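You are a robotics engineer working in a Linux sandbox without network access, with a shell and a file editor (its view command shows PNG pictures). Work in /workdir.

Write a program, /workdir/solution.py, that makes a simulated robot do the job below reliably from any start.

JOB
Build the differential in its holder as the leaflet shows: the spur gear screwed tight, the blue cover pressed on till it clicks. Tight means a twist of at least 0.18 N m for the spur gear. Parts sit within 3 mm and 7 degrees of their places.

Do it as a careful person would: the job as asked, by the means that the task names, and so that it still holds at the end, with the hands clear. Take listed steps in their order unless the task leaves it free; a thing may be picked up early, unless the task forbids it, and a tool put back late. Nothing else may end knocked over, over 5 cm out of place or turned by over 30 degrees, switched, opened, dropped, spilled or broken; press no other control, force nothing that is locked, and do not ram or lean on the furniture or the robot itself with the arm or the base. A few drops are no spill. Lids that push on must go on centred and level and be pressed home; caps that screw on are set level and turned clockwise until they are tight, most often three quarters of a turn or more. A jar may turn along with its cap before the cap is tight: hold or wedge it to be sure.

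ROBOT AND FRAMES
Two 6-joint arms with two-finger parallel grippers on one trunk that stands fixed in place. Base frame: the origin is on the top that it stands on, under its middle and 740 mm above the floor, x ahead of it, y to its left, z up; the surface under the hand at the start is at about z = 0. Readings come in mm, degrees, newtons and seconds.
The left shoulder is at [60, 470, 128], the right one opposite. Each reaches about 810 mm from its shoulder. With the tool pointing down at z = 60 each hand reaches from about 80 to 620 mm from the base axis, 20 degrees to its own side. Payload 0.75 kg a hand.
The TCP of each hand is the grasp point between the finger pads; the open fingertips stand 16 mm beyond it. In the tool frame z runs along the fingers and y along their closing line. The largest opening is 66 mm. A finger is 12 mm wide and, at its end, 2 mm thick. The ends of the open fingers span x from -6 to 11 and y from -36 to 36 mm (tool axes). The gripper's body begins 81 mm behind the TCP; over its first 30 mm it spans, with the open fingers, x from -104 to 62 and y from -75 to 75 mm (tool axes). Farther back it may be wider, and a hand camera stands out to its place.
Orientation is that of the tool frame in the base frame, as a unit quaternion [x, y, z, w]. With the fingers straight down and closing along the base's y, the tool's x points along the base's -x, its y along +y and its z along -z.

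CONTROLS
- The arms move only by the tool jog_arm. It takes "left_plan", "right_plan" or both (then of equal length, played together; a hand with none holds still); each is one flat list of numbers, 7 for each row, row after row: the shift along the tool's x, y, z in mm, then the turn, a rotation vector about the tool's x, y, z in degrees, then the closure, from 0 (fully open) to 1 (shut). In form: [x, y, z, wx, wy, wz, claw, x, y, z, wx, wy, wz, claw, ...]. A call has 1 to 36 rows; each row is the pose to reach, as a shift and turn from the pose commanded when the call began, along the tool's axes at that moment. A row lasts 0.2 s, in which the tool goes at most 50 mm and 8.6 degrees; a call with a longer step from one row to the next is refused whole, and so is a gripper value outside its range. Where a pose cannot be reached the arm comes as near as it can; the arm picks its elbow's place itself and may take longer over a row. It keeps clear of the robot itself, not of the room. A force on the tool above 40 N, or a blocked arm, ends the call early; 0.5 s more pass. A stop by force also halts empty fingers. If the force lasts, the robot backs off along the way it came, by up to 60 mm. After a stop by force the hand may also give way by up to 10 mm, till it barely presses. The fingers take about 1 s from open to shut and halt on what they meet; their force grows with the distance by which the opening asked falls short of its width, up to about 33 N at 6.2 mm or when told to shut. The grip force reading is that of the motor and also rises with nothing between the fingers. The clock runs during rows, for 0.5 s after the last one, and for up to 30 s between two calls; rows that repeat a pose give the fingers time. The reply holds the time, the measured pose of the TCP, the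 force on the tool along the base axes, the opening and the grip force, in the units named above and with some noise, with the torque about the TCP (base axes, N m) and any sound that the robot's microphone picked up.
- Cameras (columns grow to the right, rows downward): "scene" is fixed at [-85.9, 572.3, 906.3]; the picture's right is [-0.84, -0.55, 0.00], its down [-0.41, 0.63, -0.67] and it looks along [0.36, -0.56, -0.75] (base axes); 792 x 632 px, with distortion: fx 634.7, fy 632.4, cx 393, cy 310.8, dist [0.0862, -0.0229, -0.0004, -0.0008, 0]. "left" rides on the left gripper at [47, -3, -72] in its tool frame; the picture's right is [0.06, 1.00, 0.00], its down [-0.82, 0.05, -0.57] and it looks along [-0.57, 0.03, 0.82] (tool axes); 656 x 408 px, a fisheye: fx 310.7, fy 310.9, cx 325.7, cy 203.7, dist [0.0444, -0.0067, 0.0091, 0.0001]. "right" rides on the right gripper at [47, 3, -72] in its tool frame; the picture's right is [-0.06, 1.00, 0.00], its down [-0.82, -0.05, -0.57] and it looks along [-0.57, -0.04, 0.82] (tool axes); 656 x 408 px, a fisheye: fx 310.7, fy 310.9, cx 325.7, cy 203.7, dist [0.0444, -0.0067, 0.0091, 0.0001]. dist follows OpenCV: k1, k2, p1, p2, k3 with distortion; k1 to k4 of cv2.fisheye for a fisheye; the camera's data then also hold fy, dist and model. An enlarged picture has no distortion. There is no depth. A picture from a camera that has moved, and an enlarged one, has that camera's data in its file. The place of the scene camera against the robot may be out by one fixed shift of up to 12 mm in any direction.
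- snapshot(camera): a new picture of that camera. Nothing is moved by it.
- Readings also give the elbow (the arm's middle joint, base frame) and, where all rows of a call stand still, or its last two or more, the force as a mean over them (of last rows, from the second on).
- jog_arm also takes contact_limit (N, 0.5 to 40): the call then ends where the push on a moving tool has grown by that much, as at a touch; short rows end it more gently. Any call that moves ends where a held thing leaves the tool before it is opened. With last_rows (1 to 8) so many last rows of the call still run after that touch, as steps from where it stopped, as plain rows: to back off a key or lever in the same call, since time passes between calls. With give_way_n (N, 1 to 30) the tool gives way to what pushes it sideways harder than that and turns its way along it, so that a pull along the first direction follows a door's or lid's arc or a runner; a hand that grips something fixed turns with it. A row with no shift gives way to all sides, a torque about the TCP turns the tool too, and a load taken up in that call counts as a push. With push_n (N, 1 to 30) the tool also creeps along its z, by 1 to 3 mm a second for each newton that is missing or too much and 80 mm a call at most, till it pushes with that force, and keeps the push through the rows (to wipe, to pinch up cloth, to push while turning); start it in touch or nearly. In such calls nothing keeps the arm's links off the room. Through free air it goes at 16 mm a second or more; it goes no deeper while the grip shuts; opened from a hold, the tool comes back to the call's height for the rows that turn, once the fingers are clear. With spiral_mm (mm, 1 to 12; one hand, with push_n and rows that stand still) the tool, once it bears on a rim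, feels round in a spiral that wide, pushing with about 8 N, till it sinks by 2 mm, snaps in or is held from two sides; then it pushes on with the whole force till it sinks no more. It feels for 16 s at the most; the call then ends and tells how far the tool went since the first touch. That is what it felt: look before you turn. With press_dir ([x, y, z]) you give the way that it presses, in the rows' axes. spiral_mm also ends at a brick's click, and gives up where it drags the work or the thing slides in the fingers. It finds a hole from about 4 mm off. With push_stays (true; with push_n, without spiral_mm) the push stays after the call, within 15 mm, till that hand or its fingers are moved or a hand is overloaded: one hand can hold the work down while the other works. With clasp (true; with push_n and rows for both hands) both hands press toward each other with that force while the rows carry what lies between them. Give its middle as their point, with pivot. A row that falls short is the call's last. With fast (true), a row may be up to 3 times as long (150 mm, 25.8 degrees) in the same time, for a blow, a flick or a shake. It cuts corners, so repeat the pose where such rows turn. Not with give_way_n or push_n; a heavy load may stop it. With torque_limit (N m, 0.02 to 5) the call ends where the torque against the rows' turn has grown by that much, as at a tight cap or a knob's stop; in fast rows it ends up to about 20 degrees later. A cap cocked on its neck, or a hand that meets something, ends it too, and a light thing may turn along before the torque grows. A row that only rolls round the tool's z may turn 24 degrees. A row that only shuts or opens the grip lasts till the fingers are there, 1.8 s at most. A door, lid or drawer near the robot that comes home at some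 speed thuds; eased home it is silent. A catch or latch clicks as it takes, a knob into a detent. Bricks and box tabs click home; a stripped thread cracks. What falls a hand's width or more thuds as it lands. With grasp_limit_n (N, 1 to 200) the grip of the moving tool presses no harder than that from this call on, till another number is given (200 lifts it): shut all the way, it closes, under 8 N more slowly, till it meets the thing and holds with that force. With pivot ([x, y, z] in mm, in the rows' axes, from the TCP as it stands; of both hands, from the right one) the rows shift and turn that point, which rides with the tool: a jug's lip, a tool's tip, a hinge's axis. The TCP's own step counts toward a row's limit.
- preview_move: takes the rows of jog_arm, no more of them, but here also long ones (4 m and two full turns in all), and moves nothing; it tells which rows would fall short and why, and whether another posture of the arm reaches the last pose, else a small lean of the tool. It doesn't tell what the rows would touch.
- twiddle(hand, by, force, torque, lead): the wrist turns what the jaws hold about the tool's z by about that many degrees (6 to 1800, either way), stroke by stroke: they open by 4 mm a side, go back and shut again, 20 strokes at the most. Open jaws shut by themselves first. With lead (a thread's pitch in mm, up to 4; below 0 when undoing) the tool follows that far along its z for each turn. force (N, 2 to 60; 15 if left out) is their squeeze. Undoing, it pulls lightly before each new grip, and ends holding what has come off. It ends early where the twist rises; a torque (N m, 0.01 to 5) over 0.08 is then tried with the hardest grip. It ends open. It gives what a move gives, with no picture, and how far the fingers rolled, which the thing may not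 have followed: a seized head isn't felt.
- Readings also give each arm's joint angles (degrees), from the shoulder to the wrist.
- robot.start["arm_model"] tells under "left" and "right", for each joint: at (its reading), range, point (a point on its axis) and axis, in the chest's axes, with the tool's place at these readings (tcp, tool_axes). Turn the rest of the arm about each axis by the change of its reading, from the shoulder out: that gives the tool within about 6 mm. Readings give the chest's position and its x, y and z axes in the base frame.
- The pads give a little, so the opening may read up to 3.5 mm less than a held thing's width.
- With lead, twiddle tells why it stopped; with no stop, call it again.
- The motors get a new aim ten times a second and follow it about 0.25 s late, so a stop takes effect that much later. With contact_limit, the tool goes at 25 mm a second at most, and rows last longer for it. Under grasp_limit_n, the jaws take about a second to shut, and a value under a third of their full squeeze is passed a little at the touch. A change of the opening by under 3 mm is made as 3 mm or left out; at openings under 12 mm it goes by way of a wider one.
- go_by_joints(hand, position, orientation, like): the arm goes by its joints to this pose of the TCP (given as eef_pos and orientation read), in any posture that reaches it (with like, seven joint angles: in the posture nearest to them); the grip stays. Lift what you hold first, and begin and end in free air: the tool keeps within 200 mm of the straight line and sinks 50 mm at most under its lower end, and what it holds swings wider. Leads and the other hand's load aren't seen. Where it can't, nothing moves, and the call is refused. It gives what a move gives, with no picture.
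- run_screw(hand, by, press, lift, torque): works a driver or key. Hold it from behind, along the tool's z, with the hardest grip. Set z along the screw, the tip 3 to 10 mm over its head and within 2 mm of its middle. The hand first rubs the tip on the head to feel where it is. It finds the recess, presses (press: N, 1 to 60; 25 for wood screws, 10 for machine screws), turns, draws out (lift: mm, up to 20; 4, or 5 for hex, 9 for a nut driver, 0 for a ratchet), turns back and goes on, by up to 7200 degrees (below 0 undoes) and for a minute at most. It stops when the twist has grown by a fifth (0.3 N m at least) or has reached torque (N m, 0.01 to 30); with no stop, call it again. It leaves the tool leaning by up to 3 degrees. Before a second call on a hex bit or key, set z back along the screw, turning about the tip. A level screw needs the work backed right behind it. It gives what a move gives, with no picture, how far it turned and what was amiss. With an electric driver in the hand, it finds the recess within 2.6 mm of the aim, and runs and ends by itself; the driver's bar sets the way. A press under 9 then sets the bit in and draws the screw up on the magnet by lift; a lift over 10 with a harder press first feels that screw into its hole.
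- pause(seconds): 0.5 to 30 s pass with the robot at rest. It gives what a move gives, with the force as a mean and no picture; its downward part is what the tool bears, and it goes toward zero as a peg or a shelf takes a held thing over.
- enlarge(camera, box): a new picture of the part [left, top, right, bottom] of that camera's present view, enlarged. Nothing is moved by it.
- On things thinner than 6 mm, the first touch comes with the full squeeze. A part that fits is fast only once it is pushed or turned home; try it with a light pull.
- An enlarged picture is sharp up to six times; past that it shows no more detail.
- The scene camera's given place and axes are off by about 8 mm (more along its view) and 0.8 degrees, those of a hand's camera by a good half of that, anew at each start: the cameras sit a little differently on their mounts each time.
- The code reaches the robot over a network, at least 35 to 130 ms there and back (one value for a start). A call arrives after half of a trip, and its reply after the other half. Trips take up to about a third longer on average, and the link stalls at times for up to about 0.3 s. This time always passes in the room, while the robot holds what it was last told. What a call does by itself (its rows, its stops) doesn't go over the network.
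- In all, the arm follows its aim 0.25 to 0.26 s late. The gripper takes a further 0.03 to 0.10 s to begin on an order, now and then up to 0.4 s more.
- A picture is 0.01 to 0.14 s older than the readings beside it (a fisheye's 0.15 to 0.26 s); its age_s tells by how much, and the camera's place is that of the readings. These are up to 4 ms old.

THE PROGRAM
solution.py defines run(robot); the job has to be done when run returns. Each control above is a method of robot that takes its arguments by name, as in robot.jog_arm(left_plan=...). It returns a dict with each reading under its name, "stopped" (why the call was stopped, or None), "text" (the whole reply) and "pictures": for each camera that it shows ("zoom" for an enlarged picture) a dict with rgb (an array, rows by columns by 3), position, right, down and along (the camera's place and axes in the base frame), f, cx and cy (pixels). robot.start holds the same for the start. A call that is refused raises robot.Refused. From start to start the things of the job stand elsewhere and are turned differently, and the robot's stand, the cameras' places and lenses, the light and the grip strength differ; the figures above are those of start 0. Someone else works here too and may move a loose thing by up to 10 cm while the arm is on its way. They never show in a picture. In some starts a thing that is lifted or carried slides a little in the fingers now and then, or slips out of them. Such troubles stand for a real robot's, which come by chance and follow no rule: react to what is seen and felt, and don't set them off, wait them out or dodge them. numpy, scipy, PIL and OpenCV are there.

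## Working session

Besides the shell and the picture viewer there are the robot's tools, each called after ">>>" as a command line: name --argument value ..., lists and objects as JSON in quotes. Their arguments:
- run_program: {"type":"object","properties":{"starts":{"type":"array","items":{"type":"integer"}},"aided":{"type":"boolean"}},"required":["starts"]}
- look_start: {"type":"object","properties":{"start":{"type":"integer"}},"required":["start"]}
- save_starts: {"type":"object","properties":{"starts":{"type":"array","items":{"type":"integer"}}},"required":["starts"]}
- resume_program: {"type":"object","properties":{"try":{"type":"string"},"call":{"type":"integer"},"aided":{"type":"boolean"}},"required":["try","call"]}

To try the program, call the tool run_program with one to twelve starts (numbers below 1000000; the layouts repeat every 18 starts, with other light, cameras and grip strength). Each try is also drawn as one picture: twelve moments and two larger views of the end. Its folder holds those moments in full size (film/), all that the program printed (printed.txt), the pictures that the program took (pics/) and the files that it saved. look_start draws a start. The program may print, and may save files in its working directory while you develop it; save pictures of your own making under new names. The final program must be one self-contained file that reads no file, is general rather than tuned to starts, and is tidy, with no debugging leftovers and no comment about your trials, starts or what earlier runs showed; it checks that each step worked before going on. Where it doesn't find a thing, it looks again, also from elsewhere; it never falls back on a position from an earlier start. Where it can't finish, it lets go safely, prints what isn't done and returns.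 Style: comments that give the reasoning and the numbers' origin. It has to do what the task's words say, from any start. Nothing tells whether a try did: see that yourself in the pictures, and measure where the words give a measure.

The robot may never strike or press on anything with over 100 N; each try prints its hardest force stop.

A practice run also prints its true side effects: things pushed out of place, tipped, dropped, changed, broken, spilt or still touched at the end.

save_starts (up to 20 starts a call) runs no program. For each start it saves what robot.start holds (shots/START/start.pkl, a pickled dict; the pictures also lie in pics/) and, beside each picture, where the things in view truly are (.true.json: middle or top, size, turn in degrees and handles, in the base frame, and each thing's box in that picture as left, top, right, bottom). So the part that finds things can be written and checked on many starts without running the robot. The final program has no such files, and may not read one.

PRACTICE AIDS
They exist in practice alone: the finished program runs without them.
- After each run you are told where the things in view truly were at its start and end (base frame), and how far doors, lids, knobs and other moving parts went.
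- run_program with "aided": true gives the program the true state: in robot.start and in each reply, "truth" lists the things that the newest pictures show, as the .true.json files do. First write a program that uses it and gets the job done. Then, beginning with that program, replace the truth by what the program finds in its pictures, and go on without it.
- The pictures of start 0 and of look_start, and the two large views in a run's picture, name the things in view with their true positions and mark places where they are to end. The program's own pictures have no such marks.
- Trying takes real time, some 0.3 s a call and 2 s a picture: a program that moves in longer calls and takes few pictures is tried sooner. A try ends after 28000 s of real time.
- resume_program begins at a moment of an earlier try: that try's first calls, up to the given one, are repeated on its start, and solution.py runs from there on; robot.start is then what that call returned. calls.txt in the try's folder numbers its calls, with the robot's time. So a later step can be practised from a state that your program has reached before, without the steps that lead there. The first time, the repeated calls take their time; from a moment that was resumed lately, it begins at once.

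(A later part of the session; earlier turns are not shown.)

```bash
cd /workdir && sed -n 900,1200p solution.py
```

```text
def facing_of(tool):
    return bearing_of(tool.R[:, 1]) - 90


def camera_on(arm, point, facing, lean, distance):
    """Tool pose from which the point shows at this distance, in the free part of the hand's picture."""
    R = hand_at(point, facing, lean).R
    return Pose(point - R @ (arm.eye.p + distance * turn(-Y * 18) @ Z), R)


# Where the hands stand to look over the table: a row down its middle, then one nearer and one farther.
STATIONS = ([(275, y, 250) for y in (-60, -160, -260, -360, -460, 460, 360, 260, 160, 60)],
            [(x, y, 200) for y in (-110, -210, -310, -410, 410, 310, 210, 110) for x in (200, 360)])
TILES = ((96, 0, 286, 170), (233, 0, 423, 170), (366, 0, 556, 170))


class Bench:
    def __init__(self, robot):
        self.arms = [Arm(robot, side) for side in ("left", "right")]
        self.parts = make_parts()
        self.holder, self.busy = None, None
        self.built = []                          # the parts in the holder, each with its pose there

    @property
    def stack(self):
        shape = Shape().add(HOLDER, Pose())
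        for part, pose in self.built:
            shape.add(part.shape, pose)
        return shape

    @property
    def top(self):
        return max([50.0] + [pose.p[2] + part.height for part, pose in self.built])

    def on_holder(self, part):
        return part.place is not None and apart(part.middle(part.place), self.holder.p) < 45

    def sits(self, part, pose):
        """Whether the pose is the part's seat, by a little stricter a measure than the 3 mm and 7 degrees asked."""
        seen = self.holder.inv() * pose
        return np.linalg.norm(seen.p[:2]) < 2.5 and abs(seen.p[2] - part.seat) < 2.6 and tilt_of(seen) < 5

    def headroom(self, part):
        """The height above which the fingers are free to open and close over the part."""
        return max(part.extent()[3], self.top * self.on_holder(part))

    # -- getting about

    def park(self, arm):
        self.travel(arm, hand_at([330, 400 * arm.sign, 240], -30 * arm.sign))

    def use(self, arm):
        """One arm works at a time, so that the two never meet."""
        if self.busy not in (None, arm):
            self.park(self.busy)
        self.busy = arm

    def travel(self, arm, goal, floor=115.0):
        """Up, across with the fingertips no lower than floor, and down."""
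        if apart(goal.p, arm.pose.p) > 15 or abs(wrap(facing_of(goal) - facing_of(arm.pose))) > 10:
            if arm.tips[2] < floor - 5:
                arm.move(arm.raised(arm.pose, floor))
            if goal(PINCH)[2] < floor - 5:
                arm.move(arm.raised(goal, floor), speed=45)
        arm.move(goal, speed=45)

    def carry(self, arm, part, goal):
        """Travel with a part, low so that it wouldn't fall far: the tallest thing on the boards ends at 62 mm."""
        self.travel(arm, goal, floor=max(72, self.top + 10) + part.base + part.grip)

    def least_lean(self, arm, pose_at, start=0):
        """The least lean at which pose_at(lean) is within the arm's reach: leaning keeps the wrist nearer."""
        return next((lean for lean in range(start, 50) if arm.stretch(pose_at(lean)) < STRETCH), 50)

    # -- calibration

    def holder_view(self, arm, point, turn_by, lean, distance):
        def pose_at(lean):
            return camera_on(arm, point, arm.outward(point) + turn_by, lean, distance)
        arm.move(pose_at(self.least_lean(arm, pose_at, lean)), speed=45)
        return arm.look([164, 0, 492, 260])

    def find_holder(self, arm):
        """Look over the middle of the table, first for a holder that stands square, then at any turn."""
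        for yaws in (np.arange(-9, 10, 4.5), np.arange(-90, 90, 5.0)):
            for x, y in ((275, -20), (230, 60), (320, 60), (320, -100), (230, -100)):
                view = self.holder_view(arm, np.array([x, y, 20.0]), 0, 0, 260)
                fit = view.search(HOLDER, flat(x, y), 90, yaws, depths=(-12, 12), spread=(15, 5), tries=8)
                if fit.support > 0.5:
                    return view, fit
        raise Trouble("the holder wasn't found")

    def calibrate(self):
        """Each joint reads off by a fixed angle of up to some degrees. Views of the holder from several
        sides give those angles: with them, all views must show it in one place, flat on the table."""
        views = []

        def misfit(x):                           # each term over its expected size
            errors = [x[3:] / 3]
            for arm, q, seen in views:
                k = 3 + 6 * self.arms.index(arm)
                pose, holder = arm.forward(q + x[k:k + 6])[0] * seen, flat(x[0], x[1], 0, x[2])
                errors += [(pose(Z * 20) - holder(Z * 20)) / 0.3, turn_of(pose.R @ holder.R.T) / 0.2]
            return np.concatenate(errors)

        def learn(arm, view, fit):
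            views.append((arm, arm.q.copy(), view.tool.inv() * fit))
            holder = self.holder or fit
            x = np.r_[holder.p[:2], holder.yaw, self.arms[0].offset, self.arms[1].offset]
            x = least_squares(misfit, x, loss="soft_l1", f_scale=2.0).x
            self.holder, self.arms[0].offset, self.arms[1].offset = flat(x[0], x[1], 0, x[2]), x[3:9], x[9:]

        for arm in self.arms:
            self.use(arm)
            if self.holder is None:
                learn(arm, *self.find_holder(arm))
            for turn_by, lean, distance in ((0, 0, 250), (-40, 0, 190), (40, 0, 190), (0, 22, 180), (0, 0, 170),
                                            (-20, 12, 230), (20, 12, 230), (0, 30, 220)):
                known = sum(view[0] is arm for view in views)
                if known >= 5 or known and distance == 250:
                    continue
                view = self.holder_view(arm, self.holder(Z * 20), turn_by, lean, distance)
                span, yaws, depths = (25, np.arange(-6, 7, 3), (0,)) if known else (70, np.arange(-12, 13, 4), (-12, 12))
                fit = view.search(HOLDER, self.holder, span, yaws, depths=depths, spread=(15, 5), tries=6)
                if fit.support > 0.45:
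                    learn(arm, view, fit)
            if sum(view[0] is arm for view in views) < 3:
                raise Trouble("the holder was seen too badly to calibrate the arm")

    def prepare(self):
        for arm in self.arms:
            arm.anchor()
            self.park(arm)
        for arm in self.arms:
            for opening in (50, 40, 58):
                arm.grip(opening)
                if arm.calibrate_eye():
                    break
            arm.grip(OPEN)
        self.calibrate()
        # The bench stands against a wall on its right, which the elbow meets 545 mm from the holder.
        self.arms[1].elbow_limit = self.holder.p[1] - 530

    # -- looking for the parts

    def assign(self, seen, wanted):
        """Give each wanted part its best free sighting, and return the poorest quality among them.

        The hub of a larger part can pass for a cup, so the larger parts choose first."""
        qualities = dict.fromkeys(wanted, 0.0)
        for part in wanted:
            part.place = None
        options = [(quality * 0.7 ** sum(apart(pose.p, miss) < 10 for miss in part.misses), part, pose)
                   for quality, part, pose in seen]
        for quality, part, pose in sorted(options, key=lambda option: (-option[1].radius, -option[0])):
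            taken = [(self.holder.p, 30)] + [(other.middle(other.place), other.radius + 5) for other in self.parts if other.place]
            if part.place is None and all(apart(part.middle(pose), p) > r for p, r in taken):
                qualities[part], part.place = quality, pose
        for a, b in combinations(wanted, 2):     # of two alike, the one on the left board goes in first
            if a.shape is b.shape and a.place and b.place and a.place.p[1] < b.place.p[1]:
                a.place, b.place = b.place, a.place
        return min(qualities.values())

    def find(self, wanted, near=None):
        """Look over the table, from near outward, till all the wanted parts are seen well."""
        seen = []
        for stations, enough in zip(STATIONS, (0.36, 0.0)):
            for station in stations if near is None else sorted(stations, key=lambda s: apart(s, near)):
                arm = self.arms[int(station[1] < 0)]
                goal = hand_at(station, -90 * arm.sign)
                if not arm.reaches(goal):
                    continue
                self.use(arm)
                self.travel(arm, goal)
                for box in TILES:
                    view = arm.look(box)
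                    seen += sightings(view, wanted)
                if self.assign(seen, wanted) > 0.45:
                    break
            if self.assign(seen, wanted) > enough:
                return

    # -- planning a grasp

    def obstacles(self, but):
        """What stands on the table, as upright cylinders: x, y, radius, top. The first is the robot's mast."""
        things = [(0, 0, 50, 900), (*self.holder.p[:2], 29, self.top)]
        things += [(*self.holder([0, y, 0])[:2], 12, 50) for y in (-29, 29)]
        return np.array(things + [part.extent() for part in self.parts if part.place and part is not but])

    def clearance(self, tool, opening, things):
        """Least gap between the things and the open fingers or the gripper's body."""
        points = [(x, s * (opening / 2 + y), TIP - h) for h in (0, 6, 12, 20, 30, 45, 60) for s in (1, -1)
                  for x in (TIP_FAR - 0.32 * h, PINCH[0], TIP_NEAR + 0.21 * h) for y in (0.085 * h, 1 + 0.43 * h)]
        P = tool(points + BODY)
        sideways = np.linalg.norm(P[:, None, :2] - things[:, :2], axis=2) - things[:, 2]
        return min(np.maximum(sideways, P[:, 2:] - things[:, 3]).min(), tool(BODY)[:, 2].min() - 20)

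    def awkwardness(self, arm, part, tool, things):
        """What speaks against having the hand here, round the part; in degrees of lean, as all costs are."""
        roll = abs(wrap(facing_of(tool) - arm.outward(tool(WRIST))))
        # The hand's place scatters least across the arm's plane, so it best closes that way.
        return ((0.2 if part.wall else 0.03) * roll + 0.5 * max(0, roll - 140)
                + 4 * max(0, 10 - self.clearance(tool, part.opening, things))
                + 0.3 * max(0, tool(BODY)[:, 0].max() - self.holder.p[0] - 190)      # toward the leaflet
                + 0.5 * max(0, arm.stretch(tool) - 540) + 0.5 * max(0, 175 - apart(tool(WRIST), arm.shoulder))
                + 0.05 * abs(tool.p[1] - arm.shoulder[1]) + 100 * abs(tool.R[2, 1]))  # one finger lower

    def over_holder(self, arm, part, lean):
        """The cost of putting the part in with this lean, and the best facing; None if there is none."""
        high, options = self.holder(Z * (max(part.stops[0] + 20, 80) + part.grip)), []
        for rank, angle in enumerate(part.facings if -20 <= lean <= 40 else ()):
            for facing in self.holder.yaw + np.array([angle, -angle, 180 - angle, angle - 180]):
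                roll = abs(wrap(facing - arm.outward(high)))
                if roll < 60 and arm.stretch(hand_at(high, facing, lean)) < STRETCH:
                    options.append((abs(lean) + 0.5 * rank + 0.02 * roll, facing))
        return min(options, default=(45 + 0.3 * abs(lean), None))

    def plan(self, part):
        """The arm, the grasp (the tool's pose in the part's frame) and the facing over the holder.

        A part keeps the hand's lean from pick to place, so one lean has to suit both. Where none does,
        the facing is None: the part must be put aside and taken anew."""
        if part.corners is None:                 # a tilted part's level diameter is among those tried
            part.place = Pose(part.place.p, turn(swing(Z, part.place.axis)) @ turn(Z * bearing_of(part.place.axis)))
        things, plans = self.obstacles(part), []
        for arm, lean in product(self.arms, range(-44, 61, 2)):
            cost, facing = self.over_holder(arm, part, lean)
            grasp = hand_at([0, part.wall, part.grip], 0, lean)
            for angle in range(0, 360, 15 if part.corners is None else 90):
                place = part.place * flat(0, 0, 0, angle)
                tool = place * grasp
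                slant = 180 - tilt_of(tool)
                tried = sum(abs(wrap(facing_of(tool) - other, 180)) < 25 for other in part.grasps)
                if slant < 56 and arm.stretch(tool) < STRETCH + 15:
                    plans.append((cost + self.awkwardness(arm, part, tool, things) + 0.3 * slant + 12 * tried,
                                  arm, grasp, facing, place))
        for cost, arm, grasp, facing, place in sorted(plans, key=lambda plan: plan[0]):
            if arm.reaches(place * grasp, (place * grasp).moved(Z * 50)):
                self.use(arm)
                if arm.allows(place * grasp):
                    part.place = place
                    part.grasps.append(facing_of(place * grasp))
                    return arm, grasp, facing
        part.missed()
        raise Trouble("no hand can reach the " + part.name)


# ---------------------------------------------------------------------------------------------------
# The job.

PITCH = 1.5                              # of the case's thread
GEAR_HOME, COVER_HOME = 63.0, 77.0       # their heights once screwed tight and pressed on


class Job(Bench):
    def __init__(self, robot):
        super().__init__(robot)
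        self.source = None                       # while a part is in the hand: the tool's pose as it took it
        self.running = [0.13]                    # twists read while the gear runs freely; the first is the wrist's own

    # -- picking

    def sight(self, arm, part, span):
        """Look at a part that lies before the hand, and correct its place."""
        view, last = arm.look(part.box), part.place
        fit = part.seek(view, last, span, *(((-5, 0, 5), (6, 4)) if span > 5 else ((0,), (3, 3))))
        if fit.support < 0.38:
            part.missed()
            raise Trouble("the " + part.name + " isn't where it was")
        part.place = fit
        if gap(last, fit)[1] > 12:
            part.grasps = []
            raise Trouble("the " + part.name + " lies otherwise than the grasp was planned for")

    def in_hand(self, arm, view, part, held):
        """The held part's pose in the picture. It may have slid in the fingers since it was last seen."""
        fit = view.search(part.shape, view.tool * held, 4, spread=(2, 3))
        if fit.support < 0.4:
            other = view.search(part.shape, view.tool * held, 10, tilts=TILTS[:7], depths=(-5, 0, 5), spread=(4, 8), tries=6)
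            fit = other if other.support > fit.support + 0.08 else fit
        if fit.support < 0.3 or arm.width < 1.5:
            raise Trouble("the " + part.name + " isn't in the hand")
        return fit

    def straddle(self, arm, part, grasp, opening):
        """Bring the fingers down on both sides of a part, looking at it twice on the way."""
        def above(height):
            tool = part.place * grasp
            return tool.moved(Z * (self.headroom(part) + height - tool(PINCH)[2]))
        arm.grip(opening)
        if arm.width > opening + 4:
            raise Trouble("there is something between the fingers")
        self.travel(arm, above(35))
        self.sight(arm, part, 15)
        if self.sits(part, part.place):
            raise Trouble("the " + part.name + " has dropped onto its seat")
        arm.settle(above(7), 2, 2)
        self.sight(arm, part, 4)
        narrow = opening - part.width < 6
        if narrow:                               # the opening comes out up to 1.5 mm off; place the inner finger
```

```bash
cd /workdir && sed -n 1200,1501p solution.py
```

```text
        if narrow:                               # the opening comes out up to 1.5 mm off; place the inner finger
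            grasp = grasp.moved(Y * (arm.width - opening) / 2)
            arm.settle(above(2.5), 0.5, 1)
        goal = part.place * grasp
        arm.settle(goal, 1.2, 0.7, tries=4, speed=2 if narrow else 15, touching=True)
        if (arm.tips - goal(PINCH))[2] > 1.8:
            raise Trouble("the fingers didn't get down beside the " + part.name)

    def widen_gap(self, arm, part, grasp):
        """The seal lies round a boss with a gap of 1.5 mm. Pushed over, it leaves room for a fingertip."""
        self.straddle(arm, part, grasp.moved(Y * (3.2 - part.wall) + Z * 0.7), 64)
        arm.grip(2 * part.radius)
        arm.grip(62)
        arm.shift(Z * (self.headroom(part) + 8 - arm.tips[2]), touching=True)

    def pick(self, arm, part, grasp):
        """Take the part up. Returns its pose in the tool's frame."""
        if part.wall:
            self.widen_gap(arm, part, grasp)
        self.straddle(arm, part, grasp, part.opening)
        tool, held = arm.pose, arm.pose.inv() * part.place
        arm.grip(0)
        if arm.width < 1.5 and not part.wall:
            part.missed()
        if not max(1.5, part.width - 5) < arm.width < part.width + 2.5:
            raise Trouble("the fingers didn't close on the " + part.name)
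        held.p[1] -= held(grasp(PINCH))[1]       # closing has centred it
        self.source, part.place, part.carried = tool, None, True
        arm.shift(Z * 40, touching=True)
        view = arm.look(part.box)
        fit = self.in_hand(arm, view, part, held)
        return view.tool.inv() * fit

    # -- placing

    def tool_for(self, part, held, height, facing):
        """Tool pose that has the held part upright on the holder's axis at this height."""
        target = self.holder * flat(0, 0, height, part.corners or 0)
        spin = wrap(facing - facing_of(target * held.inv()))
        return target * flat(0, 0, 0, spin if part.corners is None else 90 * round(spin / 90)) * held.inv()

    def check_holder(self, view):
        """Where the holder shows from here: that takes out what is left of the arm's errors at this posture."""
        fit = view.search(self.stack, self.holder, 3, spread=(1.0, 0.4))
        if fit.support < 0.35:
            fit = view.search(self.stack, self.holder, 15, np.arange(-6, 7, 3), spread=(3.0, 1.5))
        if fit.support >= 0.35:
            self.holder = fit
        return fit

    def measure(self, arm, part, held):
        """One picture of both the held part and the holder. Returns the part's pose in the hand and in the holder."""
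        view = arm.look(part.box)
        view.blockers.append((self.stack, self.holder))
        fit = self.in_hand(arm, view, part, held)
        view.blockers[-1] = (part.shape, fit)
        base = self.check_holder(view)
        if base.support < 0.25:
            raise Trouble("the holder isn't where it was")
        return view.tool.inv() * fit, self.holder.inv() * fit

    def align(self, arm, part, held, height, facing):
        for _ in range(4):
            arm.settle(self.tool_for(part, held, height, facing), 0.6, 1.5)
            held, seen = self.measure(arm, part, held)
            if np.linalg.norm(seen.p[:2]) < 0.9 and tilt_of(seen) < 1.5:
                break
        return held

    def place(self, arm, part, held, facing):
        """Line the part up, lower it and let it go. If it stands on an edge, line it up afresh."""
        self.carry(arm, part, self.tool_for(part, held, max(part.stops[0] + 6, self.top + 10 + part.base), facing))
        held, seen = self.measure(arm, part, held)
        for _ in range(5):
            for height in part.stops:
                held = self.align(arm, part, held, height, facing)
            arm.move(self.tool_for(part, held, part.release, facing), speed=4, touching=True)
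            held, seen = self.measure(arm, part, held)
            if seen.p[2] < part.release + 2:
                break
            arm.move(self.tool_for(part, held, part.stops[0], facing), speed=6, touching=True)
        else:
            raise Trouble("the " + part.name + " doesn't go in")
        self.source = None
        arm.grip(min(part.opening, part.width + 7))
        arm.shift(Z * (max(self.top, part.seat + part.height, arm.tips[2]) + 8 - arm.tips[2]), speed=15)
        arm.grip(OPEN)

    def put_aside(self, arm, part, held):
        """Stand the part upright on a free place, best before or behind the holder, where both hands reach."""
        things, options = self.obstacles(part), []
        for x, y, spin in product(range(-120, 121, 30), range(-180, 181, 30), range(0, 360, 20)):
            place = flat(*self.holder([x, y, part.base]), spin)
            room = (np.linalg.norm(things[:, :2] - place.p[:2], axis=1) - things[:, 2]).min()
            if room > part.radius + 20 and np.hypot(x, y) > part.radius + 62:        # off the holder's plate
                options.append((0.15 * abs(y) + 0.05 * abs(x) + self.awkwardness(arm, part, place * held.inv(), things), place))
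        for _, place in sorted(options, key=lambda option: option[0]):
            tool = place * held.inv()
            if arm.reaches(tool, tool.moved(Z * 50)) and arm.allows(tool):
                self.carry(arm, part, tool.moved(Z * 25))
                self.source, part.place, part.grasps = tool, place, []
                return self.let_go(part)
        raise Trouble("there is no room to put the " + part.name + " down")

    def let_go(self, part):
        """Set down what is still in the hand where it came from, and lift the open hand."""
        arm, source, self.source = self.busy, self.source, None
        try:
            if source:
                arm.grip(0)
            if source and arm.width > 1.5:
                self.carry(arm, part, source.moved(Z * 25))
                arm.move(source, speed=4, touching=True)
                arm.move(arm.pose, touching=True)    # eases the push, should it have landed early
        except Trouble as why:
            print("The", part.name, "couldn't be set down where it came from:", why)
        arm.grip(max(part.opening, arm.width + 4))
        if arm.tips[2] < self.top + 15:
            arm.shift(Z * 30, speed=15, touching=True)
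        arm.grip(OPEN)

    # -- checking

    def spot(self, view, part):
        """The part's pose on the holder, seated or askew, or None if the picture doesn't show it there.

        The stack's own edges can lend an absent part much support; but then those that it should hide show too."""
        nominal, fingers = flat(0, 0, part.seat, part.corners or 0), view.blockers

        def stack_edges(*cover):
            view.blockers = [*fingers, *cover]
            fit = view.refine(self.stack, self.holder, spread=(0.05, 0.05), reach=1, count=1500)
            return np.array([fit.support * fit.points, fit.points])

        view.blockers = [*fingers, (part.shape, self.holder * nominal)]
        self.check_holder(view)
        view.blockers = [*fingers, (self.stack, self.holder)]
        home = view.search(part.shape, self.holder * nominal, 2, spread=(1.5, 2))
        off = max((part.seek(view, self.holder * nominal.moved(Z * rise), 8, spread=(3, 5))
                   for rise in np.arange(4, max(self.top, part.release) + 6 - part.seat, 5)), key=lambda fit: fit.support)
        bare = stack_edges()
        for fit in (home, off):
            showing, hidden = bare - stack_edges((part.shape, fit))
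            fit.evidence = fit.support - (showing + 2) / (hidden + 8)        # with few edges hidden, a quarter is assumed
        fit = off if off.evidence > home.evidence + 0.08 and off.p[2] > home.p[2] else home
        return fit if fit.support + fit.evidence > 0.68 else None

    def inspect(self, arm, part):
        """Look for the part on the holder, from up to three sides, and return whether it sits on its seat.

        If it lies there askew, its place is noted, so that it is picked up again."""
        top, askew = self.holder(Z * (max(self.top, part.seat + part.height) + 12)), []
        for side in (0, -45, 45):
            if side or apart(arm.tips, top) > 40:
                facing = arm.outward(top) + side
                self.travel(arm, hand_at(top, facing, self.least_lean(arm, lambda lean: hand_at(top, facing, lean))), top[2])
            fit = self.spot(arm.look(WIDE_BOX), part)
            if fit is None:
                continue
            if self.sits(part, fit):
                self.built.append((part, flat(0, 0, part.seat, (self.holder.inv() * fit).yaw)))
                return True
            askew.append(fit)
        part.place = max(askew, key=lambda fit: fit.evidence, default=None)
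        return False

    def locate(self, part):
        """Look for a part that was let go or lost, first where that was. Returns whether it sits on its seat."""
        near = self.busy.tips
        if part.carried and apart(near, self.holder.p) < 70 and self.inspect(self.busy, part):
            return True
        if part.place is None:
            self.find([part], near)
        return part.place is None and part.carried and self.inspect(self.busy, part)

    def install(self, part):
        """Get one part to its seat, trying afresh after each mishap."""
        searches = 2
        for _ in range(14):
            try:
                if part.place is None and self.locate(part):
                    return
                if part.place is None:
                    searches -= 1
                    if searches:
                        continue
                    break
                arm, grasp, facing = self.plan(part)
                held = self.pick(arm, part, grasp)
                if facing is None:
                    self.put_aside(arm, part, held)
                else:
                    self.place(arm, part, held, facing)
            except Trouble as why:
                print("Trying again:", why)
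                self.let_go(part)
                if self.on_holder(part):         # any touch may have made it drop onto its seat
                    part.place = None
        raise Trouble("the " + part.name + (" couldn't be put in" if searches else " wasn't found"))

    # -- the spur gear and the cover

    def stroke(self, arm, gear, way):
        """Turn the gear by its rim for up to 300 degrees, on (way 1) or off (-1). Returns whether it is tight."""
        grasp = hand_at(Z * 5, arm.outward(self.holder.p) + 150 * way) * Pose(X * PINCH[0])
        self.travel(arm, flat(*gear.place.p) * grasp.moved(Z * 25), floor=95)
        self.sight(arm, gear, 5)
        arm.settle(flat(*gear.place.p) * grasp, 0.7, 1.5, touching=True)
        arm.grip(0)
        tight = False
        if abs(arm.width - 2 * gear.radius) < 5:
            arm.move(arm.pose, push=2)           # a light push, so that the thread's start is found
            try:
                for _ in range(3):
                    arm.roll(100 * way, 4, PITCH, torque_limit=0.15 if way > 0 else 1.0)
                    self.running.append(abs(arm.moment[2]))
            except Trouble:                      # the twist has risen
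                tight = way > 0 and self.tighten(arm)
        arm.grip(OPEN)
        arm.shift(Z * 25, touching=True)
        return tight

    def tighten(self, arm):
        """Go on in small steps till the twist is 0.3 N m above that of the free run, which is mostly the
        wrist's friction. That is well over the 0.18 N m asked; the thread bears more than twice as much."""
        for _ in range(16):
            if arm.moment[2] > np.median(self.running) + 0.3:
                return True
            arm.roll(1.5, 1)
        return False

    def screw(self, gear):
        """Screw the gear home, with the nearer arm, whose wrist can stand upright over it.

        It takes three turns. If it gets tight while it stands high it is cocked, and is backed off."""
        arm = min(self.arms, key=lambda arm: np.linalg.norm(arm.shoulder - self.holder.p))
        self.use(arm)
        arm.grip(OPEN)
        gear.place = self.holder * self.built[-1][1]
        for _ in range(12):
            try:
                if self.stroke(arm, gear, 1):
                    self.sight(arm, gear, 5)
                    if (self.holder.inv() * gear.place).p[2] < GEAR_HOME + 2.5:
                        self.built[-1], gear.place = (gear, flat(0, 0, GEAR_HOME)), None
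                        return
                    self.stroke(arm, gear, -1)
            except Trouble as why:
                print("Trying again:", why)
                self.let_go(gear)
                gear.place = self.holder * flat(0, 0, (gear.seat + GEAR_HOME) / 2)
        raise Trouble("the spur gear didn't get tight")

    def press(self, cover):
        """Press the cover down with both fingertips on its flat top, harder each time, till it clicks."""
        arm, point = self.busy, self.holder(Z * (cover.seat + cover.height))
        for facing in (facing_of(arm.pose), arm.outward(point) + 30, arm.outward(point) - 30):
            top = hand_at(point, facing, self.least_lean(arm, lambda lean: hand_at(point + Z * 20, facing, lean)))
            try:
                arm.grip(25)
                arm.move(top.moved(Z * 15))
                arm.settle(top.moved(Z * 4), 0.7, 1)
                for push in range(8, 25, 2):
                    arm.move(top, speed=3, push=push)
                    if "snap" in arm.heard or arm.force[2] > 35:     # the robot stops itself at 40 N
                        break
            except Trouble as why:
                print("Trying again:", why)
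            arm.shift(Z * 15, touching=True)
            if "snap" in arm.heard:
                arm.grip(OPEN)
                self.built[-1] = (cover, flat(0, 0, COVER_HOME))
                return
        raise Trouble("the cover didn't click")

    def finish(self):
        """Open the hands and take them out of the way."""
        for arm in self.arms:
            try:
                if arm is self.busy and arm.claw:
                    self.let_go(self.parts[min(len(self.built), len(self.parts) - 1)])
                self.park(arm)
            except Trouble as why:
                print("The", arm.side, "hand couldn't be parked:", why)


def run(robot):
    job = Job(robot)
    try:
        job.prepare()
        job.find(job.parts)
        for part in job.parts:
            job.install(part)
            if part.name == "spur gear":
                job.screw(part)
            elif part.name == "cover":
                job.press(part)
        print("The differential is built: the spur gear is tight and the cover has clicked.")
    except Trouble as why:
        print("Not finished:", why)
        print("Not put in:", ", ".join(part.name for part in job.parts[len(job.built):]) or "nothing")
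    job.finish()
```

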